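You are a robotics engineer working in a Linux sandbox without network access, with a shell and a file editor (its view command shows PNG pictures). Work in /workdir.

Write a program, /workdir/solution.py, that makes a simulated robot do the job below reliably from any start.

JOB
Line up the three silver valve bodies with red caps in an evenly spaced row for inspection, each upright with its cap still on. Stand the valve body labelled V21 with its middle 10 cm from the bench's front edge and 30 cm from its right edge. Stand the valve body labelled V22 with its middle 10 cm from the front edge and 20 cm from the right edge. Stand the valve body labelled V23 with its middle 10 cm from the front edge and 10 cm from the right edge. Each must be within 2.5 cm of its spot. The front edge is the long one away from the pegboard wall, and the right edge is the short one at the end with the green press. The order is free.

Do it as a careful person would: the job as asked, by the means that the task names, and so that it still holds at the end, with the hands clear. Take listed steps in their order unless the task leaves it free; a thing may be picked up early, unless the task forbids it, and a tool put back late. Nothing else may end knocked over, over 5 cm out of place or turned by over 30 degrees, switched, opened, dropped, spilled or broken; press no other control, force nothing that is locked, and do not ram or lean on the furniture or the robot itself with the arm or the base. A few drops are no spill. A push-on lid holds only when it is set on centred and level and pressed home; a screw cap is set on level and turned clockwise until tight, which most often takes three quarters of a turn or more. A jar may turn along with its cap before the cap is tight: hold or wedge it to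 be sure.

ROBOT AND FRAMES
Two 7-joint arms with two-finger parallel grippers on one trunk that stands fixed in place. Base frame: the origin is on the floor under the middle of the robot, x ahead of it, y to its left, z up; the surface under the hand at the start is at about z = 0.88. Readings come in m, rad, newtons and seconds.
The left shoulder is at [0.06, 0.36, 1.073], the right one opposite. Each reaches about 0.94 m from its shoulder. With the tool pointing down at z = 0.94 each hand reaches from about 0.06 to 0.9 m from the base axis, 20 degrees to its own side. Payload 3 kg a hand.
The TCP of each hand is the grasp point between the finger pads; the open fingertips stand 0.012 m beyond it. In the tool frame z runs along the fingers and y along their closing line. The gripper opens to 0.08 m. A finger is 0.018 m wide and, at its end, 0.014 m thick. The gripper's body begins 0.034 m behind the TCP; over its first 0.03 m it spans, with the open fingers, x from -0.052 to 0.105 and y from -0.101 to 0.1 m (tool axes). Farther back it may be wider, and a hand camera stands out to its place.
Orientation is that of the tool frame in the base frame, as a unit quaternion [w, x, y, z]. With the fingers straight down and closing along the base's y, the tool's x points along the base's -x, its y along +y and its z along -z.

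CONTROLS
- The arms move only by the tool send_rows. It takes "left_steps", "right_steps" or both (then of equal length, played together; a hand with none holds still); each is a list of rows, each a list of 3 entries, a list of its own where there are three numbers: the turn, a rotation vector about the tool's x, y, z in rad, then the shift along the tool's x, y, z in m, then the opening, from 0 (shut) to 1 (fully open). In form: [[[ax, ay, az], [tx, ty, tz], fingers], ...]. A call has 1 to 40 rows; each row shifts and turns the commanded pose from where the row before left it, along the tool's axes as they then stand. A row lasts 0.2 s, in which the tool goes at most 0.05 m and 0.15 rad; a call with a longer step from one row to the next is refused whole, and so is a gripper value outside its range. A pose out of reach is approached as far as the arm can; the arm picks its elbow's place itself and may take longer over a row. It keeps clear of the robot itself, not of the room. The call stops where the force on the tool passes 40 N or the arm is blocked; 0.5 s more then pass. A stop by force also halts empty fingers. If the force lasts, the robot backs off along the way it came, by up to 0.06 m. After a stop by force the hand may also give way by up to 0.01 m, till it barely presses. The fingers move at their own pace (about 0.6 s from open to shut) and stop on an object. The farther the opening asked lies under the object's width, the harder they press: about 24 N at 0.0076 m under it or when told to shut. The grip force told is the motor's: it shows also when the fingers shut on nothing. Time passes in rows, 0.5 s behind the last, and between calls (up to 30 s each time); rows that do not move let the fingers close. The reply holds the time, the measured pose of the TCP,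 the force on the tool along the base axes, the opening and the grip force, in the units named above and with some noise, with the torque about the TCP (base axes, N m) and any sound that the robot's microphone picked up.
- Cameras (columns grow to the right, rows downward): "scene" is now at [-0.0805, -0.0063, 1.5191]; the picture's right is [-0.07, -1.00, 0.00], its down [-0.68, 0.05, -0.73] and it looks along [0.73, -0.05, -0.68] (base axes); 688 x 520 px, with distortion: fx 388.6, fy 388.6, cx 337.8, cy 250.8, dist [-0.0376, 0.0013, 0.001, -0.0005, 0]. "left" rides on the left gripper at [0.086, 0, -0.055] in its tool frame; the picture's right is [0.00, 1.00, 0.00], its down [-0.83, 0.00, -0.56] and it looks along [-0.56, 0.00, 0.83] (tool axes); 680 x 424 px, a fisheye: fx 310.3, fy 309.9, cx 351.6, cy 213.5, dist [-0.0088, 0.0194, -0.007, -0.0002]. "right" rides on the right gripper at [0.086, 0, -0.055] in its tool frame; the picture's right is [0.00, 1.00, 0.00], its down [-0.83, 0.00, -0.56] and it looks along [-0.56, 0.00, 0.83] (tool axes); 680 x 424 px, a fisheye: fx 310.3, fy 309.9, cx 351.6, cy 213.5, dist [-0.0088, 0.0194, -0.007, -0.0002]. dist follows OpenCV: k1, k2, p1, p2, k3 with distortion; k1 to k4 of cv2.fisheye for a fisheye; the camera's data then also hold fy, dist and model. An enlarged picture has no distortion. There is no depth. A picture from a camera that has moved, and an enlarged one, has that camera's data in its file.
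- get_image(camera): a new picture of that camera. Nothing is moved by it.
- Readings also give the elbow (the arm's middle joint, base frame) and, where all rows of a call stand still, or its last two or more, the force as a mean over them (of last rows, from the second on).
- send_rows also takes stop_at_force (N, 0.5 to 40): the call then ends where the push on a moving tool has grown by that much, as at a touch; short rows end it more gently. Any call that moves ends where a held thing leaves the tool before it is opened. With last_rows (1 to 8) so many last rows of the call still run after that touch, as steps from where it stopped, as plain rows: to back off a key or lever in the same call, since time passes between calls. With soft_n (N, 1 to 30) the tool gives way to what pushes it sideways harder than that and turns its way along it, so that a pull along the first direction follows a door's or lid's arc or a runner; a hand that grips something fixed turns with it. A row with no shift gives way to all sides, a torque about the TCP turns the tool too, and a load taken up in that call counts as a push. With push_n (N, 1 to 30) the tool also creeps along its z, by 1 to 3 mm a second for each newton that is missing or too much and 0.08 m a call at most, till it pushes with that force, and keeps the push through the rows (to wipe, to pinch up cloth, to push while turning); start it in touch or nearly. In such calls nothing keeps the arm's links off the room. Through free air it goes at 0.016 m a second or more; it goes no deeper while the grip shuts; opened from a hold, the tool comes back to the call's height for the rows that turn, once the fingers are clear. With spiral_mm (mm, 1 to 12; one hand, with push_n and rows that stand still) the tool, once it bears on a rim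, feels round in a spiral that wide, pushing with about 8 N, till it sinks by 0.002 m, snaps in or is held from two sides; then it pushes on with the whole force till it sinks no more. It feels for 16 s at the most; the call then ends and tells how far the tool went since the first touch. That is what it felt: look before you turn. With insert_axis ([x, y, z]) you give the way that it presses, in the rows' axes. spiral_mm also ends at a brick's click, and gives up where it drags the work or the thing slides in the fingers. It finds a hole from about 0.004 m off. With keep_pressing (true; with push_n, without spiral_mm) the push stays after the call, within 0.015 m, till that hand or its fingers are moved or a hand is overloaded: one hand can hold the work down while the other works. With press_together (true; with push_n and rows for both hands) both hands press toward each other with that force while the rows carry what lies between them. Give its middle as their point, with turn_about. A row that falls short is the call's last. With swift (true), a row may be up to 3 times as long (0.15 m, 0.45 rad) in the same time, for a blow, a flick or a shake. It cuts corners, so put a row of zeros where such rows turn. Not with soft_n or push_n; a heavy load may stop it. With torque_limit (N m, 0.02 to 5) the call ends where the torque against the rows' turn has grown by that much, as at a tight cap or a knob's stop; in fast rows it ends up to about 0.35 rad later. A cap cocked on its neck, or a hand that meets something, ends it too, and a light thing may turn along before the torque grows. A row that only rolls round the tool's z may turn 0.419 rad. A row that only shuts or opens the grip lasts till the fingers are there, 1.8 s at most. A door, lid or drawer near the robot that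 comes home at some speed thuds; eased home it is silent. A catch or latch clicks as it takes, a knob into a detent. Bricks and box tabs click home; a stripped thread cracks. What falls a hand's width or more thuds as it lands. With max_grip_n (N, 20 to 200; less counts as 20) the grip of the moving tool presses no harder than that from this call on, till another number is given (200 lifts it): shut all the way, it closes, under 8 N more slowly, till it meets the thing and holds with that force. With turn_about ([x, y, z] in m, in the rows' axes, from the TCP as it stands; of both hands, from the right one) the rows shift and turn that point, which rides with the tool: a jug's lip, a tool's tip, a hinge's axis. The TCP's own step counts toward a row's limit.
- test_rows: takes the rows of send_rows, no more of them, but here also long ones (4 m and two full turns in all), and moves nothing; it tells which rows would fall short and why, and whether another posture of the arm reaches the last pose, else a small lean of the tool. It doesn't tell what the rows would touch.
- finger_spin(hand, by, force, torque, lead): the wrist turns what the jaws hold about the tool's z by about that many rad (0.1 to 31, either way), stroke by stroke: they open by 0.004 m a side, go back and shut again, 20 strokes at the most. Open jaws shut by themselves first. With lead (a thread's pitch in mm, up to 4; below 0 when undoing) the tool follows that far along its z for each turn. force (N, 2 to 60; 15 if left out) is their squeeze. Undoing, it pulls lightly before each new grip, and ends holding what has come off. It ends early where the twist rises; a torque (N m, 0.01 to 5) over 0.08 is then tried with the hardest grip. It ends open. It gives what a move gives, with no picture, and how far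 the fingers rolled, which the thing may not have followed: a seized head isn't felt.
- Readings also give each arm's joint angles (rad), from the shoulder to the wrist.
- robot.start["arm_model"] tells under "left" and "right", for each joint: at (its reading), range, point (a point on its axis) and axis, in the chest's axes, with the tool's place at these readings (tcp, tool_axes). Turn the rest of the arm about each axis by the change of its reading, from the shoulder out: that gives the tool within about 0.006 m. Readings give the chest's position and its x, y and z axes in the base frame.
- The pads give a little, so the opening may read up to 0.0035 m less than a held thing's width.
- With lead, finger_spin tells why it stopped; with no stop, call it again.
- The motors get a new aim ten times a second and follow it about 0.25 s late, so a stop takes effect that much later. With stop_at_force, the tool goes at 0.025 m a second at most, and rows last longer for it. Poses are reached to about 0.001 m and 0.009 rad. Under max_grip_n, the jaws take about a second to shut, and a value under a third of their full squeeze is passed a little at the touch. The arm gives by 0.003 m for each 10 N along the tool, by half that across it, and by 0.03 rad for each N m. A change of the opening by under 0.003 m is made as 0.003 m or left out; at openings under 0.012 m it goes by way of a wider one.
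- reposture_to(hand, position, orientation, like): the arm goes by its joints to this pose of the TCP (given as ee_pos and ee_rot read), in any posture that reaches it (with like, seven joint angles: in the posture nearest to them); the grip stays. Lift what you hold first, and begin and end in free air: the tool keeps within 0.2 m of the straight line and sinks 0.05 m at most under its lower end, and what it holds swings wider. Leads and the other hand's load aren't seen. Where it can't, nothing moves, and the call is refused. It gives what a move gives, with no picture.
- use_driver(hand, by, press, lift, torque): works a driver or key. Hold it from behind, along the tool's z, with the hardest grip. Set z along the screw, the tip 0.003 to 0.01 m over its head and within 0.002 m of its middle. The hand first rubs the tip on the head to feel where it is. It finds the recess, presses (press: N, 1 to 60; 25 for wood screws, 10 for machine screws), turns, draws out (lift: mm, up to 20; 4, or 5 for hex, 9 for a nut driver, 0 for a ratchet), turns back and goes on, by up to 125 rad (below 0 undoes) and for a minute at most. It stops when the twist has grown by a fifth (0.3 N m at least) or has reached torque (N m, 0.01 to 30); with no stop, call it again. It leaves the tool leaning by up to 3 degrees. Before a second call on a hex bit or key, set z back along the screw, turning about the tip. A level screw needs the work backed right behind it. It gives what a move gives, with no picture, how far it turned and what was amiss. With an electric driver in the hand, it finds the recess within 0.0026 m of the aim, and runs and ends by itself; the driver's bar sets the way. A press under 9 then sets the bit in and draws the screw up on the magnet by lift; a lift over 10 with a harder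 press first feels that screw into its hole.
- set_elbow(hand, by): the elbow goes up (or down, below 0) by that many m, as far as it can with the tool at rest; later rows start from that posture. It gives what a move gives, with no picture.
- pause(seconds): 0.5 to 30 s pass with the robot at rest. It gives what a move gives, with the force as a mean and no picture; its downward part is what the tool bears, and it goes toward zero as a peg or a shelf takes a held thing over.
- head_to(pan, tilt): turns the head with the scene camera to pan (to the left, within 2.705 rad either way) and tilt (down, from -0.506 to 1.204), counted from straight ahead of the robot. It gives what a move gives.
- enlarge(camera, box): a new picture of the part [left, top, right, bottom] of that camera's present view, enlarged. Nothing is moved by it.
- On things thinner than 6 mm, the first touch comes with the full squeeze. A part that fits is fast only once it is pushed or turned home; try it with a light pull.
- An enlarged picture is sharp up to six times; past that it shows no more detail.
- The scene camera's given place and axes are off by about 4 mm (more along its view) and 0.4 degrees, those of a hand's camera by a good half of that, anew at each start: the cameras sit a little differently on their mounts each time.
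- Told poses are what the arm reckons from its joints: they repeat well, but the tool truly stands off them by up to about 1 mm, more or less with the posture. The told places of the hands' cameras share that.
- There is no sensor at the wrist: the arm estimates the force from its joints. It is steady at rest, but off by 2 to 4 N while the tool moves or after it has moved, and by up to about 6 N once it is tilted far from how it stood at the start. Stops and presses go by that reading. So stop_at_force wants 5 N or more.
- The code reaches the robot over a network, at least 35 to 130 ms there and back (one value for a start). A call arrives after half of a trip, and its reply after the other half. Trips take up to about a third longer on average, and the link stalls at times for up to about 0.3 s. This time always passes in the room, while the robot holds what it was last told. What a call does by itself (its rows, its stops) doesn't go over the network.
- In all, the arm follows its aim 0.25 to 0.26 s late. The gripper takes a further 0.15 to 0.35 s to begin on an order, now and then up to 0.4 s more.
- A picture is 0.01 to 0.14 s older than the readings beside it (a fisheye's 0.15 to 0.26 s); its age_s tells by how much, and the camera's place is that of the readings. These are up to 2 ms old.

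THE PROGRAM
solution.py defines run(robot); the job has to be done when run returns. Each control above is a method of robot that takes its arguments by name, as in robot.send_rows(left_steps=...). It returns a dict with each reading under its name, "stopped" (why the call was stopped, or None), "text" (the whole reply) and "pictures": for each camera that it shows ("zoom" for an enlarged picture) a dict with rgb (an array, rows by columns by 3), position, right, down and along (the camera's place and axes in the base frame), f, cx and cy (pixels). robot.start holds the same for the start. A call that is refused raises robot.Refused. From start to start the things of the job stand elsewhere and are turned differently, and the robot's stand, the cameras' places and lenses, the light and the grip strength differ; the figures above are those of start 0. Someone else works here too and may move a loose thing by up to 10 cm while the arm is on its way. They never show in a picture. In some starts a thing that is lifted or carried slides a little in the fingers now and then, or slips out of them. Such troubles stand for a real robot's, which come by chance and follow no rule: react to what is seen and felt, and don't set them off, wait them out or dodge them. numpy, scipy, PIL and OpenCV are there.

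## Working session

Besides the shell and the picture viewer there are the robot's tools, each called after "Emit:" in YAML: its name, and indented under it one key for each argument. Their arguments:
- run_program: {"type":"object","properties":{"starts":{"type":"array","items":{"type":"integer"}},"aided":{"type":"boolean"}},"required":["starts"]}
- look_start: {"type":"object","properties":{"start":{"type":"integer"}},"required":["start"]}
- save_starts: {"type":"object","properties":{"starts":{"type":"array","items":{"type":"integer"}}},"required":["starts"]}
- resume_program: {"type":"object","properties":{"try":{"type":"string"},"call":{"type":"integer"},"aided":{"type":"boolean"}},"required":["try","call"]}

Start 0 reads:
time: 0.0
left_ee_pos: [0.5467, 0.2316, 1.0844]
left_ee_rot: [0.001, 0.001, 1.0, 0.0]
left_wrist_force: [0.0, 0.0, 0.0]
left_wrist_torque: [0.0, 0.0, 0.0]
left_opening: 0.08
left_finger_force: 0.1
left_joint angles: [0.14, -0.143, 0.113, 2.199, 0.017, 1.084, 0.243]
left_elbow: [0.0942, 0.346, 1.397]
right_ee_pos: [0.5652, -0.2178, 1.1099]
right_ee_rot: [0.0, 0.0, 1.0, 0.0]
right_wrist_force: [0.0, 0.0, 0.0]
right_wrist_torque: [0.0, 0.0, 0.0]
right_opening: 0.08
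right_finger_force: 0.0
right_joint angles: [0.176, -0.096, 0.094, 2.079, 0.01, 1.159, 0.267]
right_elbow: [0.1088, -0.3429, 1.3952]
chest position: [-0.0, -0.0, 1.0731]
chest axes: [[1.0, 0.0, 0.0], [0.0, 1.0, 0.0], [0.0, 0.0, 1.0]]
head pan, tilt: [-0.075, 0.75]
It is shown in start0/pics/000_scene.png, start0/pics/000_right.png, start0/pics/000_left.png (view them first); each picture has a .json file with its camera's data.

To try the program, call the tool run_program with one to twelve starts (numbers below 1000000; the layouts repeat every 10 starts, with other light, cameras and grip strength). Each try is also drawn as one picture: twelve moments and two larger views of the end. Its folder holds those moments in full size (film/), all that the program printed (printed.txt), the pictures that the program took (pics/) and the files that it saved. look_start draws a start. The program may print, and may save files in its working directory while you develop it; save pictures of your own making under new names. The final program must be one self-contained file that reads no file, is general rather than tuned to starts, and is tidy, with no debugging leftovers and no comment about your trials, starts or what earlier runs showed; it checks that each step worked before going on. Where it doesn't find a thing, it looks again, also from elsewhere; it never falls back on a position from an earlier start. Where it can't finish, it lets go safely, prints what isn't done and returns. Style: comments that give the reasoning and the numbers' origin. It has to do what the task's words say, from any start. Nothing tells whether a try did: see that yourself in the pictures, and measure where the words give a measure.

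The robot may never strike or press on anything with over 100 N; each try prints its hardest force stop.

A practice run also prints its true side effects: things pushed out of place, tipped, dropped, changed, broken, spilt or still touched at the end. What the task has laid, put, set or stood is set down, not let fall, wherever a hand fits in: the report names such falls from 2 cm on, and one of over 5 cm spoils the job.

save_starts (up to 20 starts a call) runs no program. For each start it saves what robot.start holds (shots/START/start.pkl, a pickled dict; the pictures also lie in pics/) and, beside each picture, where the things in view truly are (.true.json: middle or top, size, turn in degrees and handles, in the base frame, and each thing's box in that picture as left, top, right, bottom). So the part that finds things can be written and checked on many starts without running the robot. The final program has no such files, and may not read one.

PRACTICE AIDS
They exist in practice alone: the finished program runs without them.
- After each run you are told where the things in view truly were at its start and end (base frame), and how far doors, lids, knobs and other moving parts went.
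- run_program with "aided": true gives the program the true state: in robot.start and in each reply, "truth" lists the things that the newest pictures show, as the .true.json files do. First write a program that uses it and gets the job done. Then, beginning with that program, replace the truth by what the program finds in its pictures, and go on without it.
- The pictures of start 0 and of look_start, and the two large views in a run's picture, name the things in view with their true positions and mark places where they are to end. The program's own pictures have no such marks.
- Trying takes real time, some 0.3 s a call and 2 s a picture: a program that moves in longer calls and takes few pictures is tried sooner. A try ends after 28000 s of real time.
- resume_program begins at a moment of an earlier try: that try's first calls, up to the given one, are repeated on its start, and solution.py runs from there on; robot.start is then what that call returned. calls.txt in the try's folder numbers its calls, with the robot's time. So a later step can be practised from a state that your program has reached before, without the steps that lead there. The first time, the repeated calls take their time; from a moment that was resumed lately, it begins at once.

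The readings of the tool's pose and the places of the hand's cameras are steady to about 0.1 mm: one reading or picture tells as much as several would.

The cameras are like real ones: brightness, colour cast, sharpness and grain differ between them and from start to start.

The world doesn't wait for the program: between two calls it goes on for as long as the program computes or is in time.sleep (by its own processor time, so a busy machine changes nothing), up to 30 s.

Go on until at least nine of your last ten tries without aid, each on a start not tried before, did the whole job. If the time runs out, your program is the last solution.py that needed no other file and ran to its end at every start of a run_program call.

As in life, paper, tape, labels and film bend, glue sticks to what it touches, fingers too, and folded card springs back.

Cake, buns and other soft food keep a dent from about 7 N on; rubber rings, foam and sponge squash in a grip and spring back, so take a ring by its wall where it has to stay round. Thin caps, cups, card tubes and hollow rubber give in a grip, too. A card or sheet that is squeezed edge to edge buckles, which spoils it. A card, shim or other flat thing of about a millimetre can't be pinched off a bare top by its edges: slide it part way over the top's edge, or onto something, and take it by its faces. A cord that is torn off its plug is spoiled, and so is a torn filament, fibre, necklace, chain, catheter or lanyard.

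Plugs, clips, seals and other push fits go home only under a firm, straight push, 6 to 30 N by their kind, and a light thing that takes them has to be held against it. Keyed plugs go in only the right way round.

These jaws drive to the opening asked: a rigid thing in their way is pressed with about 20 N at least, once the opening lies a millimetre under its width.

```bash
cd /workdir; ls -laR . | head -50; cat start0/pics/*.json; nproc; python3 -c "import cv2, scipy, numpy; print(cv2.__version__, scipy.__version__, numpy.__version__)"; pip list 2>/dev/null
```

```text
.:
total 16
drwxr-xr-x  4 agent agent 4096 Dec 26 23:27 .
drwxr-xr-x 22 root  root  4096 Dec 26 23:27 ..
drwxr-xr-x  2 agent agent 4096 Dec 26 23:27 pics
drwxr-xr-x  3 agent agent 4096 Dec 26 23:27 start0

./pics:
total 8
drwxr-xr-x 2 agent agent 4096 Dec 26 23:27 .
drwxr-xr-x 4 agent agent 4096 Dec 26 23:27 ..

./start0:
total 12
drwxr-xr-x 3 agent agent 4096 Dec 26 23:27 .
drwxr-xr-x 4 agent agent 4096 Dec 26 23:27 ..
drwxr-xr-x 2 agent agent 4096 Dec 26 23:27 pics

./start0/pics:
total 1372
drwxr-xr-x 2 agent agent   4096 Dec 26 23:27 .
drwxr-xr-x 3 agent agent   4096 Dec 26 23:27 ..
-rw-r--r-- 1 agent agent    272 Jan  1  1970 000_left.json
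-rw-r--r-- 1 agent agent 435842 Jan  1  1970 000_left.png
-rw-r--r-- 1 agent agent    274 Jan  1  1970 000_right.json
-rw-r--r-- 1 agent agent 423810 Jan  1  1970 000_right.png
-rw-r--r-- 1 agent agent    278 Jan  1  1970 000_scene.json
-rw-r--r-- 1 agent agent 517601 Jan  1  1970 000_scene.png
{"position": [0.4608, 0.2316, 1.1394], "right": [0.0036, 1.0, 0.0013], "down": [0.8252, -0.0037, 0.5649], "along": [0.5649, -0.001, -0.8252], "f": 310.3, "cx": 351.6, "cy": 213.5, "fy": 309.9, "dist": [-0.0088, 0.0194, -0.007, -0.0002], "model": "fisheye", "age_s": 0.218}{"position": [0.4802, -0.2179, 1.1638], "right": [0.0025, 1.0, 0.0002], "down": [0.8271, -0.0021, 0.5621], "along": [0.5621, -0.0013, -0.8271], "f": 310.3, "cx": 351.6, "cy": 213.5, "fy": 309.9, "dist": [-0.0088, 0.0194, -0.007, -0.0002], "model": "fisheye", "age_s": 0.238}{"position": [-0.0805, -0.0063, 1.5191], "right": [-0.0748, -0.9972, 0.0], "down": [-0.6796, 0.051, -0.7318], "along": [0.7297, -0.0547, -0.6815], "f": 388.6, "cx": 337.8, "cy": 250.8, "fy": 388.6, "dist": [-0.0376, 0.0013, 0.001, -0.0005, 0], "model": "radial", "age_s": 0.029}2
4.12.0 1.16.1 2.3.5
```

View /workdir/start0/pics/000_scene.png

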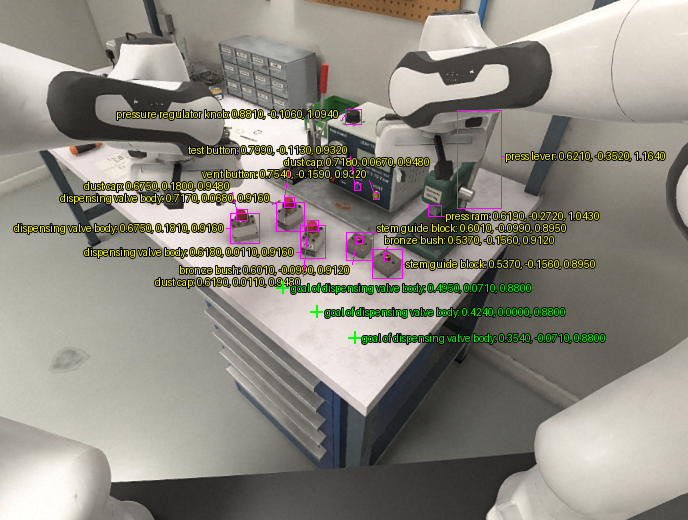

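View /workdir/start0/pics/000_right.png

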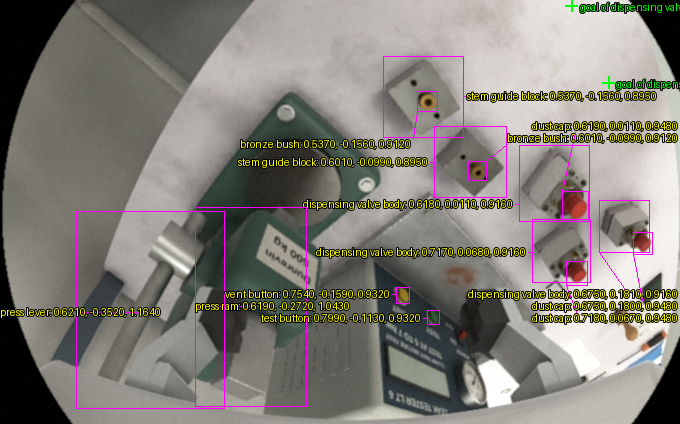

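View /workdir/start0/pics/000_left.png

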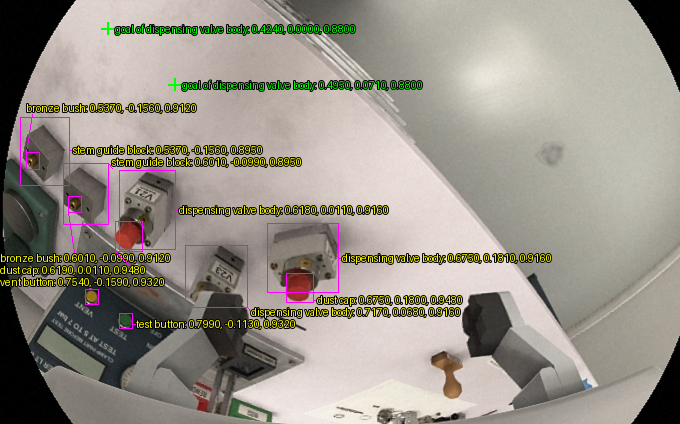

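Emit:
save_starts:
  starts: [0,1,2,3,4,5,6,7,8,9,10,11,12,13,14,15,16,17,18,19]

```text
shots/0: start.pkl, pics/000_scene.true.json, pics/000_right.true.json, pics/000_left.true.json
shots/1: start.pkl, pics/000_scene.true.json, pics/000_right.true.json, pics/000_left.true.json
shots/2: start.pkl, pics/000_scene.true.json, pics/000_right.true.json, pics/000_left.true.json
shots/3: start.pkl, pics/000_scene.true.json, pics/000_right.true.json, pics/000_left.true.json
shots/4: start.pkl, pics/000_scene.true.json, pics/000_right.true.json, pics/000_left.true.json
shots/5: start.pkl, pics/000_scene.true.json, pics/000_right.true.json, pics/000_left.true.json
shots/6: start.pkl, pics/000_scene.true.json, pics/000_right.true.json, pics/000_left.true.json
shots/7: start.pkl, pics/000_scene.true.json, pics/000_right.true.json, pics/000_left.true.json
shots/8: start.pkl, pics/000_scene.true.json, pics/000_right.true.json, pics/000_left.true.json
shots/9: start.pkl, pics/000_scene.true.json, pics/000_right.true.json, pics/000_left.true.json
shots/10: start.pkl, pics/000_scene.true.json, pics/000_right.true.json, pics/000_left.true.json
shots/11: start.pkl, pics/000_scene.true.json, pics/000_right.true.json, pics/000_left.true.json
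shots/12: start.pkl, pics/000_scene.true.json, pics/000_right.true.json, pics/000_left.true.json
shots/13: start.pkl, pics/000_scene.true.json, pics/000_right.true.json, pics/000_left.true.json
shots/14: start.pkl, pics/000_scene.true.json, pics/000_right.true.json, pics/000_left.true.json
shots/15: start.pkl, pics/000_scene.true.json, pics/000_right.true.json, pics/000_left.true.json
shots/16: start.pkl, pics/000_scene.true.json, pics/000_right.true.json, pics/000_left.true.json
shots/17: start.pkl, pics/000_scene.true.json, pics/000_right.true.json, pics/000_left.true.json
shots/18: start.pkl, pics/000_scene.true.json, pics/000_right.true.json, pics/000_left.true.json
shots/19: start.pkl, pics/000_scene.true.json, pics/000_right.true.json, pics/000_left.true.json
```

```bash
cd /workdir; ls -R shots/0; cat shots/0/pics/000_scene.true.json; python3 -c "
import pickle
s=pickle.load(open('shots/0/start.pkl','rb'))
for k,v in s.items():
    if k=='pictures':
        for c,p in v.items(): print(c,{a:(b.shape if a=='rgb' else b) for a,b in p.items()})
    else: print(k,repr(v))
"
```

```text
shots/0:
pics
start.pkl

shots/0/pics:
000_left.json
000_left.png
000_left.true.json
000_right.json
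000_right.png
000_right.true.json
000_scene.json
000_scene.png
000_scene.true.json
{"time_s": 0.0, "things": [{"name": "dispensing valve body", "centre": [0.618, 0.011, 0.916], "size": [0.038, 0.061, 0.071], "yaw": -115.0, "tilt": 0, "foot_top_z": [0.88, 0.951], "box": [300, 225, 325, 258]}, {"name": "workbench top", "top": [1.188, 0.438, 0.88], "size": [2.0, 0.6], "yaw": -135.0}, {"name": "dispensing valve body", "centre": [0.675, 0.181, 0.916], "size": [0.038, 0.061, 0.071], "yaw": -165.0, "tilt": 0, "foot_top_z": [0.88, 0.951], "box": [230, 213, 259, 243]}, {"name": "dispensing valve body", "centre": [0.717, 0.068, 0.916], "size": [0.038, 0.061, 0.071], "yaw": -135.0, "tilt": 0, "foot_top_z": [0.88, 0.951], "box": [276, 202, 304, 231]}, {"name": "press ram", "centre": [0.619, -0.272, 1.043], "moves": "slides", "axis": [0.0, 0.0, -1.0], "now": 0.0, "shut_open": [0.0, 0.026], "box": [428, 205, 441, 216]}, {"name": "press lever", "centre": [0.621, -0.352, 1.164], "handles": [[0.641, -0.372, 1.269]], "moves": "turns", "axis": [-0.71, -0.71, 0.0], "pivot": [0.597, -0.328, 1.037], "now": -0.0, "shut_open": [0.0, 105.0], "box": [457, 110, 501, 208]}, {"name": "dust cap", "centre": [0.675, 0.18, 0.948], "size": [0.023, 0.023, 0.016], "yaw": -165.0, "tilt": 0, "foot_top_z": [0.94, 0.956], "box": [236, 209, 247, 220]}, {"name": "bronze bush", "centre": [0.537, -0.156, 0.912], "moves": "slides", "axis": [0.0, 0.0, -1.0], "now": 0.0, "shut_open": [0.0, 0.01], "box": [384, 253, 391, 261]}, {"name": "stem guide block", "centre": [0.537, -0.156, 0.895], "size": [0.05, 0.044, 0.03], "yaw": -141.0, "tilt": 0, "foot_top_z": [0.88, 0.91], "box": [372, 249, 402, 278]}, {"name": "bronze bush", "centre": [0.601, -0.099, 0.912], "moves": "slides", "axis": [0.0, 0.0, -1.0], "now": 0.0, "shut_open":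 [0.0, 0.01], "box": [356, 236, 362, 243]}, {"name": "stem guide block", "centre": [0.601, -0.099, 0.895], "size": [0.05, 0.044, 0.03], "yaw": -127.0, "tilt": 0, "foot_top_z": [0.88, 0.91], "box": [346, 232, 373, 260]}, {"name": "vent button", "centre": [0.754, -0.159, 0.932], "moves": "slides", "axis": [0.71, -0.71, 0.0], "now": -0.0, "shut_open": [0.0, 0.003], "box": [373, 192, 379, 199]}, {"name": "dust cap", "centre": [0.619, 0.011, 0.948], "size": [0.023, 0.023, 0.016], "yaw": -115.0, "tilt": 0, "foot_top_z": [0.94, 0.956], "box": [307, 220, 318, 231]}, {"name": "dust cap", "centre": [0.718, 0.067, 0.948], "size": [0.023, 0.023, 0.016], "yaw": -135.0, "tilt": 0, "foot_top_z": [0.94, 0.956], "box": [284, 197, 294, 207]}, {"name": "test button", "centre": [0.799, -0.113, 0.932], "moves": "slides", "axis": [0.71, -0.71, 0.0], "now": -0.0, "shut_open": [0.0, 0.003], "box": [354, 183, 360, 190]}, {"name": "pressure regulator knob", "centre": [0.881, -0.106, 1.094], "handles": [[0.881, -0.106, 1.096]], "moves": "turns", "axis": [0.0, 0.0, -1.0], "pivot": [0.881, -0.106, 1.082], "now": 0.0, "shut_open": [0.0, 270.0], "box": [345, 109, 361, 124]}]}stopped None
text 'time: 0.0\nleft_ee_pos: [0.5467, 0.2316, 1.0844]\nleft_ee_rot: [0.001, 0.001, 1.0, 0.0]\nleft_wrist_force: [0.0, 0.0, 0.0]\nleft_wrist_torque: [0.0, 0.0, 0.0]\nleft_opening: 0.08\nleft_finger_force: 0.1\nleft_joint angles: [0.14, -0.143, 0.113, 2.199, 0.017, 1.084, 0.243]\nleft_elbow: [0.0942, 0.346, 1.397]\nright_ee_pos: [0.5652, -0.2178, 1.1099]\nright_ee_rot: [0.0, 0.0, 1.0, 0.0]\nright_wrist_force: [0.0, 0.0, 0.0]\nright_wrist_torque: [0.0, 0.0, 0.0]\nright_opening: 0.08\nright_finger_force: 0.0\nright_joint angles: [0.176, -0.096, 0.094, 2.079, 0.01, 1.159, 0.267]\nright_elbow: [0.1088, -0.3429, 1.3952]\nchest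 position: [-0.0, -0.0, 1.0731]\nchest axes: [[1.0, 0.0, 0.0], [0.0, 1.0, 0.0], [0.0, 0.0, 1.0]]\nhead pan, tilt: [-0.075, 0.75]'
time 0.0
left_ee_pos [0.5467, 0.2316, 1.0844]
left_ee_rot [0.001, 0.001, 1.0, 0.0]
left_wrist_force [0.0, 0.0, 0.0]
left_wrist_torque [0.0, 0.0, 0.0]
left_opening 0.08
left_finger_force 0.1
left_joint angles [0.14, -0.143, 0.113, 2.199, 0.017, 1.084, 0.243]
left_elbow [0.0942, 0.346, 1.397]
right_ee_pos [0.5652, -0.2178, 1.1099]
right_ee_rot [0.0, 0.0, 1.0, 0.0]
right_wrist_force [0.0, 0.0, 0.0]
right_wrist_torque [0.0, 0.0, 0.0]
right_opening 0.08
right_finger_force 0.0
right_joint angles [0.176, -0.096, 0.094, 2.079, 0.01, 1.159, 0.267]
right_elbow [0.1088, -0.3429, 1.3952]
chest position [-0.0, -0.0, 1.0731]
chest axes [[1.0, 0.0, 0.0], [0.0, 1.0, 0.0], [0.0, 0.0, 1.0]]
head pan, tilt [-0.075, 0.75]
scene {'position': array([-0.0805, -0.0063,  1.5191]), 'right': array([-0.0748, -0.9972,  0.    ]), 'down': array([-0.6796,  0.051 , -0.7318]), 'along': array([ 0.7297, -0.0547, -0.6815]), 'f': 388.6, 'cx': 337.8, 'cy': 250.8, 'fy': 388.6, 'dist': array([-0.0376,  0.0013,  0.001 , -0.0005,  0.    ]), 'model': 'radial', 'age_s': 0.029, 'rgb': (520, 688, 3)}
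right {'position': array([ 0.4802, -0.2179,  1.1638]), 'right': array([2.5e-03, 1.0e+00, 2.0e-04]), 'down': array([ 0.8271, -0.0021,  0.5621]), 'along': array([ 0.5621, -0.0013, -0.8271]), 'f': 310.3, 'cx': 351.6, 'cy': 213.5, 'fy': 309.9, 'dist': array([-0.0088,  0.0194, -0.007 , -0.0002]), 'model': 'fisheye', 'age_s': 0.238, 'rgb': (424, 680, 3)}
left {'position': array([0.4608, 0.2316, 1.1394]), 'right': array([0.0036, 1.    , 0.0013]), 'down': array([ 0.8252, -0.0037,  0.5649]), 'along': array([ 0.5649, -0.001 , -0.8252]), 'f': 310.3, 'cx': 351.6, 'cy': 213.5, 'fy': 309.9, 'dist': array([-0.0088,  0.0194, -0.007 , -0.0002]), 'model': 'fisheye', 'age_s': 0.218, 'rgb': (424, 680, 3)}
arm_model {'left': {'at': [0.1405, -0.14294, 0.11345, 2.19842, 0.01658, 1.08315, 0.24278], 'range': [[-2.86234, 2.86234], [-1.72788, 1.72788], [-2.86234, 2.86234], [0.10472, 3.03687], [-2.86234, 2.86234], [-0.57596, 3.12414], [-3.64774, 2.07694]], 'point': [[0.06, 0.36, 0.0], [0.06, 0.36, 0.0], [0.0154, 0.3663, 0.3128], [0.0944, 0.3457, 0.3245], [0.461, 0.2528, 0.2182], [0.461, 0.2528, 0.2182], [0.5466, 0.2315, 0.1114]], 'axis': [[0.0, 0.0, -1.0], [0.14, 0.9902, 0.0], [0.1411, -0.0199, -0.9898], [0.2501, 0.9681, 0.0161], [-0.8582, 0.2139, 0.4666], [0.2426, 0.9701, 0.0014], [-0.0026, -0.0008, 1.0]], 'slides': [False, False, False, False, False, False, False], 'tcp': [0.5469, 0.2316, 0.0114], 'tool_axes': [[-1.0, 0.0022, -0.0026], [0.0022, 1.0, 0.0009], [0.0026, 0.0008, -1.0]]}, 'right': {'at': [0.17645, -0.09547, 0.09495, 2.07869, 0.00977, 1.1589, 0.26773], 'range': [[-2.86234, 2.86234], [-1.72788, 1.72788], [-2.86234, 2.86234], [0.10472, 3.03687], [-2.86234, 2.86234], [-0.57596, 3.12414], [-3.64774, 2.07694]], 'point': [[0.06, -0.36, 0.0], [0.06, -0.36, 0.0], [0.0303, -0.3653, 0.3146], [0.1095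, -0.3432, 0.3224], [0.4805, -0.2409, 0.2439], [0.4805, -0.2409, 0.2439], [0.5652, -0.2178, 0.1369]], 'axis': [[0.0, 0.0, 1.0], [-0.1755, 0.9845, 0.0], [-0.0939, -0.0167, 0.9954], [-0.2676, 0.9635, -0.009], [0.8836, 0.2416, -0.4011], [-0.2638, 0.9646, 0.0], [-0.0009, -0.0002, -1.0]], 'slides': [False, False, False, False, False, False, False], 'tcp': [0.5652, -0.2178, 0.0369], 'tool_axes': [[-1.0, 0.0008, 0.0009], [0.0008, 1.0, -0.0002], [-0.0009, -0.0002, -1.0]]}}
```

```bash
cd /workdir; mkdir -p dev; cat > dev/summ.py <<'E'
import json,pickle,numpy as np,cv2,sys
for s in range(20):
    t=json.load(open(f'shots/{s}/pics/000_scene.true.json'))['things']
    st=pickle.load(open(f'shots/{s}/start.pkl','rb'))
    b=[x for x in t if x['name']=='workbench top'][0]
    a=np.radians(b['yaw']); u=np.array([np.cos(a),np.sin(a)]); v=np.array([-u[1],u[0]])
    c=np.array(b['top'][:2])+u*b['size'][0]/2-v*b['size'][1]/2
    print(s,b,'corner',c.round(3),st['left_ee_pos'],st['right_ee_pos'],st['head pan, tilt'], st['pictures']['scene']['f'],st['pictures']['left']['f'])
    for x in t:
        if x['name'] in('dispensing valve body','stem guide block','press ram'):
            d=np.array(x['centre'][:2])-c
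            print('    ',x['name'],x['centre'],x.get('size'),x.get('yaw'),'from right %.3f from front %.3f'%(-d@u,d@v), (x.get('yaw',0)-b['yaw']+180)%360-180)
ims=[pickle.load(open(f'shots/{s}/start.pkl','rb'))['pictures']['scene']['rgb'] for s in range(20)]
for k in range(0,20,6):
    g=ims[k:k+6]; g+= [np.zeros_like(ims[0])]*(6-len(g))
    cv2.imwrite(f'dev/m{k}.png',np.vstack([np.hstack(g[:3]),np.hstack(g[3:])])[:,:,::-1])
E
python3 dev/summ.py
```

```text
0 {'name': 'workbench top', 'top': [1.188, 0.438, 0.88], 'size': [2.0, 0.6], 'yaw': -135.0} corner [ 0.269 -0.057] [0.5467, 0.2316, 1.0844] [0.5652, -0.2178, 1.1099] [-0.075, 0.75] 388.6 310.3
     dispensing valve body [0.618, 0.011, 0.916] [0.038, 0.061, 0.071] -115.0 from right 0.295 from front 0.199 20.0
     dispensing valve body [0.675, 0.181, 0.916] [0.038, 0.061, 0.071] -165.0 from right 0.456 from front 0.119 -30.0
     dispensing valve body [0.717, 0.068, 0.916] [0.038, 0.061, 0.071] -135.0 from right 0.405 from front 0.229 0.0
     press ram [0.619, -0.272, 1.043] None None from right 0.096 from front 0.400 135.0
     stem guide block [0.537, -0.156, 0.895] [0.05, 0.044, 0.03] -141.0 from right 0.120 from front 0.260 -6.0
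     stem guide block [0.601, -0.099, 0.895] [0.05, 0.044, 0.03] -127.0 from right 0.205 from front 0.265 8.0
1 {'name': 'workbench top', 'top': [1.223, 0.474, 0.88], 'size': [2.0, 0.6], 'yaw': -135.0} corner [ 0.304 -0.021] [0.6035, 0.3148, 1.1187] [0.5275, -0.1512, 1.1424] [-0.124, 0.789] 359.8 310.3
     dispensing valve body [0.65, 0.0, 0.916] [0.038, 0.061, 0.071] -115.0 from right 0.260 from front 0.230 20.0
     dispensing valve body [0.707, 0.17, 0.916] [0.038, 0.061, 0.071] -165.0 from right 0.420 from front 0.150 -30.0
     dispensing valve body [0.749, 0.057, 0.916] [0.038, 0.061, 0.071] -135.0 from right 0.370 from front 0.260 0.0
     press ram [0.654, -0.237, 1.043] None None from right 0.095 from front 0.400 135.0
     stem guide block [0.569, -0.166, 0.895] [0.05, 0.044, 0.03] -141.0 from right 0.085 from front 0.290 -6.0
     stem guide block [0.633, -0.11, 0.895] [0.05, 0.044, 0.03] -127.0 from right 0.170 from front 0.296 8.0
2 {'name': 'workbench top', 'top': [1.259, 0.438, 0.88], 'size': [2.0, 0.6], 'yaw': -135.0} corner [ 0.34  -0.057] [0.611, 0.3323, 1.1095] [0.6095, -0.2799, 1.0767] [0.276, 0.789] 337.4 310.3
     dispensing valve body [0.628, -0.05, 0.916] [0.038, 0.061, 0.071] -115.0 from right 0.209 from front 0.199 20.0
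     dispensing valve body [0.685, 0.12, 0.916] [0.038, 0.061, 0.071] -165.0 from right 0.369 from front 0.119 -30.0
     dispensing valve body [0.727, 0.007, 0.916] [0.038, 0.061, 0.071] -135.0 from right 0.319 from front 0.229 0.0
     press ram [0.689, -0.272, 1.043] None None from right 0.095 from front 0.399 135.0
     stem guide block [0.547, -0.216, 0.895] [0.05, 0.044, 0.03] -141.0 from right 0.034 from front 0.259 -6.0
     stem guide block [0.611, -0.16, 0.895] [0.05, 0.044, 0.03] -127.0 from right 0.119 from front 0.265 8.0
3 {'name': 'workbench top', 'top': [1.153, 0.403, 0.88], 'size': [2.0, 0.6], 'yaw': -135.0} corner [ 0.234 -0.092] [0.5444, 0.23, 1.101] [0.5035, -0.2163, 1.1317] [-0.058, 0.773] 334.2 310.3
     dispensing valve body [0.617, 0.01, 0.916] [0.038, 0.061, 0.071] -115.0 from right 0.343 from front 0.199 20.0
     dispensing valve body [0.674, 0.18, 0.916] [0.038, 0.061, 0.071] -165.0 from right 0.504 from front 0.119 -30.0
     dispensing valve body [0.716, 0.066, 0.916] [0.038, 0.061, 0.071] -135.0 from right 0.453 from front 0.229 0.0
     press ram [0.583, -0.307, 1.043] None None from right 0.095 from front 0.399 135.0
     stem guide block [0.536, -0.157, 0.895] [0.05, 0.044, 0.03] -141.0 from right 0.168 from front 0.260 -6.0
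     stem guide block [0.6, -0.1, 0.895] [0.05, 0.044, 0.03] -127.0 from right 0.253 from front 0.265 8.0
4 {'name': 'workbench top', 'top': [1.188, 0.438, 0.88], 'size': [2.0, 0.6], 'yaw': -135.0} corner [ 0.269 -0.057] [0.4855, 0.2248, 1.081] [0.5158, -0.1625, 1.1187] [0.305, 0.866] 332.7 310.3
     dispensing valve body [0.549, 0.031, 0.916] [0.038, 0.061, 0.071] -115.0 from right 0.260 from front 0.136 20.0
     dispensing valve body [0.606, 0.201, 0.916] [0.038, 0.061, 0.071] -165.0 from right 0.421 from front 0.056 -30.0
     dispensing valve body [0.648, 0.087, 0.916] [0.038, 0.061, 0.071] -135.0 from right 0.370 from front 0.166 0.0
     press ram [0.619, -0.272, 1.043] None None from right 0.096 from front 0.400 135.0
     stem guide block [0.468, -0.136, 0.895] [0.05, 0.044, 0.03] -141.0 from right 0.085 from front 0.197 -6.0
     stem guide block [0.532, -0.079, 0.895] [0.05, 0.044, 0.03] -127.0 from right 0.171 from front 0.202 8.0
5 {'name': 'workbench top', 'top': [1.223, 0.403, 0.88], 'size': [2.0, 0.6], 'yaw': -135.0} corner [ 0.304 -0.092] [0.6079, 0.2917, 1.0731] [0.5723, -0.2246, 1.1258] [0.127, 0.915] 341.7 310.3
     dispensing valve body [0.661, -0.017, 0.916] [0.038, 0.061, 0.071] -115.0 from right 0.306 from front 0.200 20.0
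     dispensing valve body [0.718, 0.153, 0.916] [0.038, 0.061, 0.071] -165.0 from right 0.466 from front 0.120 -30.0
     dispensing valve body [0.76, 0.04, 0.916] [0.038, 0.061, 0.071] -135.0 from right 0.416 from front 0.229 0.0
     press ram [0.654, -0.307, 1.043] None None from right 0.096 from front 0.400 135.0
     stem guide block [0.58, -0.184, 0.895] [0.05, 0.044, 0.03] -141.0 from right 0.130 from front 0.260 -6.0
     stem guide block [0.643, -0.127, 0.895] [0.05, 0.044, 0.03] -127.0 from right 0.215 from front 0.265 8.0
6 {'name': 'workbench top', 'top': [1.153, 0.403, 0.88], 'size': [2.0, 0.6], 'yaw': -135.0} corner [ 0.234 -0.092] [0.5908, 0.2427, 1.1688] [0.4502, -0.181, 1.0795] [-0.206, 0.922] 361.9 310.3
     dispensing valve body [0.579, -0.07, 0.916] [0.038, 0.061, 0.071] -115.0 from right 0.260 from front 0.229 20.0
     dispensing valve body [0.636, 0.1, 0.916] [0.038, 0.061, 0.071] -165.0 from right 0.420 from front 0.149 -30.0
     dispensing valve body [0.678, -0.014, 0.916] [0.038, 0.061, 0.071] -135.0 from right 0.369 from front 0.259 0.0
     press ram [0.583, -0.307, 1.043] None None from right 0.095 from front 0.399 135.0
     stem guide block [0.499, -0.237, 0.895] [0.05, 0.044, 0.03] -141.0 from right 0.085 from front 0.290 -6.0
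     stem guide block [0.562, -0.18, 0.895] [0.05, 0.044, 0.03] -127.0 from right 0.170 from front 0.294 8.0
7 {'name': 'workbench top', 'top': [1.153, 0.403, 0.88], 'size': [2.0, 0.6], 'yaw': -135.0} corner [ 0.234 -0.092] [0.5424, 0.1549, 1.073] [0.4989, -0.2104, 1.157] [-0.234, 0.883] 312.8 310.3
     dispensing valve body [0.516, -0.092, 0.916] [0.038, 0.061, 0.071] -115.0 from right 0.200 from front 0.200 20.0
     dispensing valve body [0.573, 0.079, 0.916] [0.038, 0.061, 0.071] -165.0 from right 0.361 from front 0.119 -30.0
     dispensing valve body [0.615, -0.035, 0.916] [0.038, 0.061, 0.071] -135.0 from right 0.310 from front 0.229 0.0
     press ram [0.583, -0.307, 1.043] None None from right 0.095 from front 0.399 135.0
     stem guide block [0.499, -0.201, 0.895] [0.05, 0.044, 0.03] -127.0 from right 0.110 from front 0.265 8.0
     stem guide block [0.435, -0.258, 0.895] [0.05, 0.044, 0.03] -141.0 from right 0.025 from front 0.260 -6.0
8 {'name': 'workbench top', 'top': [1.153, 0.403, 0.88], 'size': [2.0, 0.6], 'yaw': -135.0} corner [ 0.234 -0.092] [0.5718, 0.3353, 1.0616] [0.4365, -0.2124, 1.1175] [-0.199, 0.756] 368.3 310.3
     dispensing valve body [0.509, 0.0, 0.916] [0.038, 0.061, 0.071] -115.0 from right 0.260 from front 0.130 20.0
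     dispensing valve body [0.566, 0.17, 0.916] [0.038, 0.061, 0.071] -165.0 from right 0.420 from front 0.050 -30.0
     dispensing valve body [0.608, 0.056, 0.916] [0.038, 0.061, 0.071] -135.0 from right 0.369 from front 0.160 0.0
     press ram [0.583, -0.308, 1.043] None None from right 0.094 from front 0.400 135.0
     stem guide block [0.429, -0.167, 0.895] [0.05, 0.044, 0.03] -141.0 from right 0.085 from front 0.191 -6.0
     stem guide block [0.492, -0.11, 0.895] [0.05, 0.044, 0.03] -127.0 from right 0.170 from front 0.195 8.0
9 {'name': 'workbench top', 'top': [1.153, 0.403, 0.88], 'size': [2.0, 0.6], 'yaw': -135.0} corner [ 0.234 -0.092] [0.5057, 0.2716, 1.1441] [0.4778, -0.1878, 1.1179] [-0.173, 0.799] 326.8 310.3
     dispensing valve body [0.607, 0.0, 0.916] [0.038, 0.061, 0.071] -115.0 from right 0.329 from front 0.199 20.0
     dispensing valve body [0.664, 0.171, 0.916] [0.038, 0.061, 0.071] -165.0 from right 0.490 from front 0.118 -30.0
     dispensing valve body [0.707, 0.057, 0.916] [0.038, 0.061, 0.071] -135.0 from right 0.440 from front 0.229 0.0
     press ram [0.583, -0.307, 1.043] None None from right 0.095 from front 0.399 135.0
     stem guide block [0.527, -0.166, 0.895] [0.05, 0.044, 0.03] -141.0 from right 0.155 from front 0.260 -6.0
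     stem guide block [0.59, -0.109, 0.895] [0.05, 0.044, 0.03] -127.0 from right 0.240 from front 0.264 8.0
10 {'name': 'workbench top', 'top': [1.188, 0.439, 0.88], 'size': [2.0, 0.6], 'yaw': -135.0} corner [ 0.269 -0.056] [0.6117, 0.2781, 1.0838] [0.6714, -0.1612, 1.1155] [0.293, 0.895] 391.5 310.3
     dispensing valve body [0.618, 0.011, 0.916] [0.038, 0.061, 0.071] -115.0 from right 0.294 from front 0.200 20.0
     dispensing valve body [0.675, 0.181, 0.916] [0.038, 0.061, 0.071] -165.0 from right 0.455 from front 0.120 -30.0
     dispensing valve body [0.717, 0.068, 0.916] [0.038, 0.061, 0.071] -135.0 from right 0.405 from front 0.229 0.0
     press ram [0.619, -0.272, 1.043] None None from right 0.095 from front 0.400 135.0
     stem guide block [0.601, -0.099, 0.895] [0.05, 0.044, 0.03] -127.0 from right 0.205 from front 0.265 8.0
     stem guide block [0.537, -0.155, 0.895] [0.05, 0.044, 0.03] -141.0 from right 0.120 from front 0.260 -6.0
11 {'name': 'workbench top', 'top': [1.223, 0.474, 0.88], 'size': [2.0, 0.6], 'yaw': -135.0} corner [ 0.304 -0.021] [0.5778, 0.3617, 1.0944] [0.4516, -0.1773, 1.0655] [-0.038, 0.688] 307.9 310.3
     dispensing valve body [0.65, 0.0, 0.916] [0.038, 0.061, 0.071] -115.0 from right 0.260 from front 0.230 20.0
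     dispensing valve body [0.707, 0.171, 0.916] [0.038, 0.061, 0.071] -165.0 from right 0.421 from front 0.149 -30.0
     dispensing valve body [0.749, 0.057, 0.916] [0.038, 0.061, 0.071] -135.0 from right 0.370 from front 0.260 0.0
     stem guide block [0.569, -0.166, 0.895] [0.05, 0.044, 0.03] -141.0 from right 0.085 from front 0.290 -6.0
     press ram [0.654, -0.237, 1.043] None None from right 0.095 from front 0.400 135.0
     stem guide block [0.633, -0.109, 0.895] [0.05, 0.044, 0.03] -127.0 from right 0.171 from front 0.295 8.0
12 {'name': 'workbench top', 'top': [1.259, 0.439, 0.88], 'size': [2.0, 0.6], 'yaw': -135.0} corner [ 0.34  -0.056] [0.4768, 0.2081, 1.0686] [0.4874, -0.2427, 1.1075] [-0.005, 0.817] 324.6 310.3
     dispensing valve body [0.628, -0.05, 0.916] [0.038, 0.061, 0.071] -115.0 from right 0.208 from front 0.200 20.0
     dispensing valve body [0.685, 0.12, 0.916] [0.038, 0.061, 0.071] -165.0 from right 0.369 from front 0.120 -30.0
     dispensing valve body [0.727, 0.007, 0.916] [0.038, 0.061, 0.071] -135.0 from right 0.318 from front 0.229 0.0
     press ram [0.689, -0.272, 1.043] None None from right 0.094 from front 0.400 135.0
     stem guide block [0.547, -0.216, 0.895] [0.05, 0.044, 0.03] -141.0 from right 0.033 from front 0.260 -6.0
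     stem guide block [0.611, -0.16, 0.895] [0.05, 0.044, 0.03] -127.0 from right 0.118 from front 0.265 8.0
13 {'name': 'workbench top', 'top': [1.153, 0.403, 0.88], 'size': [2.0, 0.6], 'yaw': -135.0} corner [ 0.234 -0.092] [0.549, 0.2943, 1.1093] [0.6447, -0.1732, 1.1631] [-0.122, 0.965] 304.7 310.3
     dispensing valve body [0.617, 0.009, 0.916] [0.038, 0.061, 0.071] -115.0 from right 0.342 from front 0.200 20.0
     dispensing valve body [0.674, 0.18, 0.916] [0.038, 0.061, 0.071] -165.0 from right 0.504 from front 0.119 -30.0
     dispensing valve body [0.716, 0.066, 0.916] [0.038, 0.061, 0.071] -135.0 from right 0.453 from front 0.229 0.0
     press ram [0.583, -0.308, 1.043] None None from right 0.094 from front 0.400 135.0
     stem guide block [0.6, -0.1, 0.895] [0.05, 0.044, 0.03] -127.0 from right 0.253 from front 0.265 8.0
     stem guide block [0.536, -0.157, 0.895] [0.05, 0.044, 0.03] -141.0 from right 0.168 from front 0.260 -6.0
14 {'name': 'workbench top', 'top': [1.188, 0.439, 0.88], 'size': [2.0, 0.6], 'yaw': -135.0} corner [ 0.269 -0.056] [0.5303, 0.363, 1.0754] [0.5005, -0.1801, 1.1254] [-0.038, 0.744] 368.5 310.3
     dispensing valve body [0.549, 0.031, 0.916] [0.038, 0.061, 0.071] -115.0 from right 0.260 from front 0.137 20.0
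     dispensing valve body [0.606, 0.201, 0.916] [0.038, 0.061, 0.071] -165.0 from right 0.420 from front 0.057 -30.0
     dispensing valve body [0.648, 0.088, 0.916] [0.038, 0.061, 0.071] -135.0 from right 0.370 from front 0.166 0.0
     press ram [0.619, -0.272, 1.043] None None from right 0.095 from front 0.400 135.0
     stem guide block [0.468, -0.136, 0.895] [0.05, 0.044, 0.03] -141.0 from right 0.084 from front 0.197 -6.0
     stem guide block [0.532, -0.079, 0.895] [0.05, 0.044, 0.03] -127.0 from right 0.170 from front 0.202 8.0
15 {'name': 'workbench top', 'top': [1.223, 0.403, 0.88], 'size': [2.0, 0.6], 'yaw': -135.0} corner [ 0.304 -0.092] [0.4819, 0.2016, 1.1062] [0.5228, -0.2142, 1.1208] [0.075, 0.7] 339.1 310.3
     dispensing valve body [0.661, -0.017, 0.916] [0.038, 0.061, 0.071] -115.0 from right 0.306 from front 0.200 20.0
     dispensing valve body [0.718, 0.153, 0.916] [0.038, 0.061, 0.071] -165.0 from right 0.466 from front 0.120 -30.0
     dispensing valve body [0.76, 0.039, 0.916] [0.038, 0.061, 0.071] -135.0 from right 0.415 from front 0.230 0.0
     press ram [0.654, -0.308, 1.043] None None from right 0.095 from front 0.400 135.0
     stem guide block [0.58, -0.184, 0.895] [0.05, 0.044, 0.03] -141.0 from right 0.130 from front 0.260 -6.0
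     stem guide block [0.643, -0.127, 0.895] [0.05, 0.044, 0.03] -127.0 from right 0.215 from front 0.265 8.0
16 {'name': 'workbench top', 'top': [1.153, 0.403, 0.88], 'size': [2.0, 0.6], 'yaw': -135.0} corner [ 0.234 -0.092] [0.659, 0.1979, 1.0936] [0.5532, -0.1997, 1.1043] [-0.024, 0.787] 343.5 310.3
     dispensing valve body [0.579, -0.07, 0.916] [0.038, 0.061, 0.071] -115.0 from right 0.260 from front 0.229 20.0
     dispensing valve body [0.636, 0.1, 0.916] [0.038, 0.061, 0.071] -165.0 from right 0.420 from front 0.149 -30.0
     dispensing valve body [0.678, -0.014, 0.916] [0.038, 0.061, 0.071] -135.0 from right 0.369 from front 0.259 0.0
     press ram [0.583, -0.307, 1.043] None None from right 0.095 from front 0.399 135.0
     stem guide block [0.562, -0.18, 0.895] [0.05, 0.044, 0.03] -127.0 from right 0.170 from front 0.294 8.0
     stem guide block [0.499, -0.237, 0.895] [0.05, 0.044, 0.03] -141.0 from right 0.085 from front 0.290 -6.0
17 {'name': 'workbench top', 'top': [1.153, 0.403, 0.88], 'size': [2.0, 0.6], 'yaw': -135.0} corner [ 0.234 -0.092] [0.5828, 0.2153, 1.1124] [0.4725, -0.2914, 1.0736] [-0.176, 0.761] 370.5 310.3
     dispensing valve body [0.516, -0.092, 0.916] [0.038, 0.061, 0.071] -115.0 from right 0.200 from front 0.200 20.0
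     dispensing valve body [0.573, 0.079, 0.916] [0.038, 0.061, 0.071] -165.0 from right 0.361 from front 0.119 -30.0
     dispensing valve body [0.615, -0.035, 0.916] [0.038, 0.061, 0.071] -135.0 from right 0.310 from front 0.229 0.0
     press ram [0.583, -0.307, 1.043] None None from right 0.095 from front 0.399 135.0
     stem guide block [0.435, -0.258, 0.895] [0.05, 0.044, 0.03] -141.0 from right 0.025 from front 0.260 -6.0
     stem guide block [0.499, -0.201, 0.895] [0.05, 0.044, 0.03] -127.0 from right 0.110 from front 0.265 8.0
18 {'name': 'workbench top', 'top': [1.153, 0.403, 0.88], 'size': [2.0, 0.6], 'yaw': -135.0} corner [ 0.234 -0.092] [0.6, 0.3581, 1.1104] [0.6062, -0.1625, 1.0936] [-0.164, 0.812] 379.7 310.3
     dispensing valve body [0.509, 0.0, 0.916] [0.038, 0.061, 0.071] -115.0 from right 0.260 from front 0.130 20.0
     dispensing valve body [0.566, 0.17, 0.916] [0.038, 0.061, 0.071] -165.0 from right 0.420 from front 0.050 -30.0
     dispensing valve body [0.608, 0.056, 0.916] [0.038, 0.061, 0.071] -135.0 from right 0.369 from front 0.160 0.0
     press ram [0.583, -0.307, 1.043] None None from right 0.095 from front 0.399 135.0
     stem guide block [0.492, -0.11, 0.895] [0.05, 0.044, 0.03] -127.0 from right 0.170 from front 0.195 8.0
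     stem guide block [0.429, -0.167, 0.895] [0.05, 0.044, 0.03] -141.0 from right 0.085 from front 0.191 -6.0
19 {'name': 'workbench top', 'top': [1.153, 0.403, 0.88], 'size': [2.0, 0.6], 'yaw': -135.0} corner [ 0.234 -0.092] [0.5724, 0.2939, 1.148] [0.648, -0.2527, 1.085] [-0.304, 0.756] 363.8 310.3
     dispensing valve body [0.607, 0.0, 0.916] [0.038, 0.061, 0.071] -115.0 from right 0.329 from front 0.199 20.0
     dispensing valve body [0.664, 0.171, 0.916] [0.038, 0.061, 0.071] -165.0 from right 0.490 from front 0.118 -30.0
     dispensing valve body [0.707, 0.057, 0.916] [0.038, 0.061, 0.071] -135.0 from right 0.440 from front 0.229 0.0
     press ram [0.583, -0.307, 1.043] None None from right 0.095 from front 0.399 135.0
     stem guide block [0.527, -0.166, 0.895] [0.05, 0.044, 0.03] -141.0 from right 0.155 from front 0.260 -6.0
     stem guide block [0.59, -0.109, 0.895] [0.05, 0.044, 0.03] -127.0 from right 0.240 from front 0.264 8.0
```

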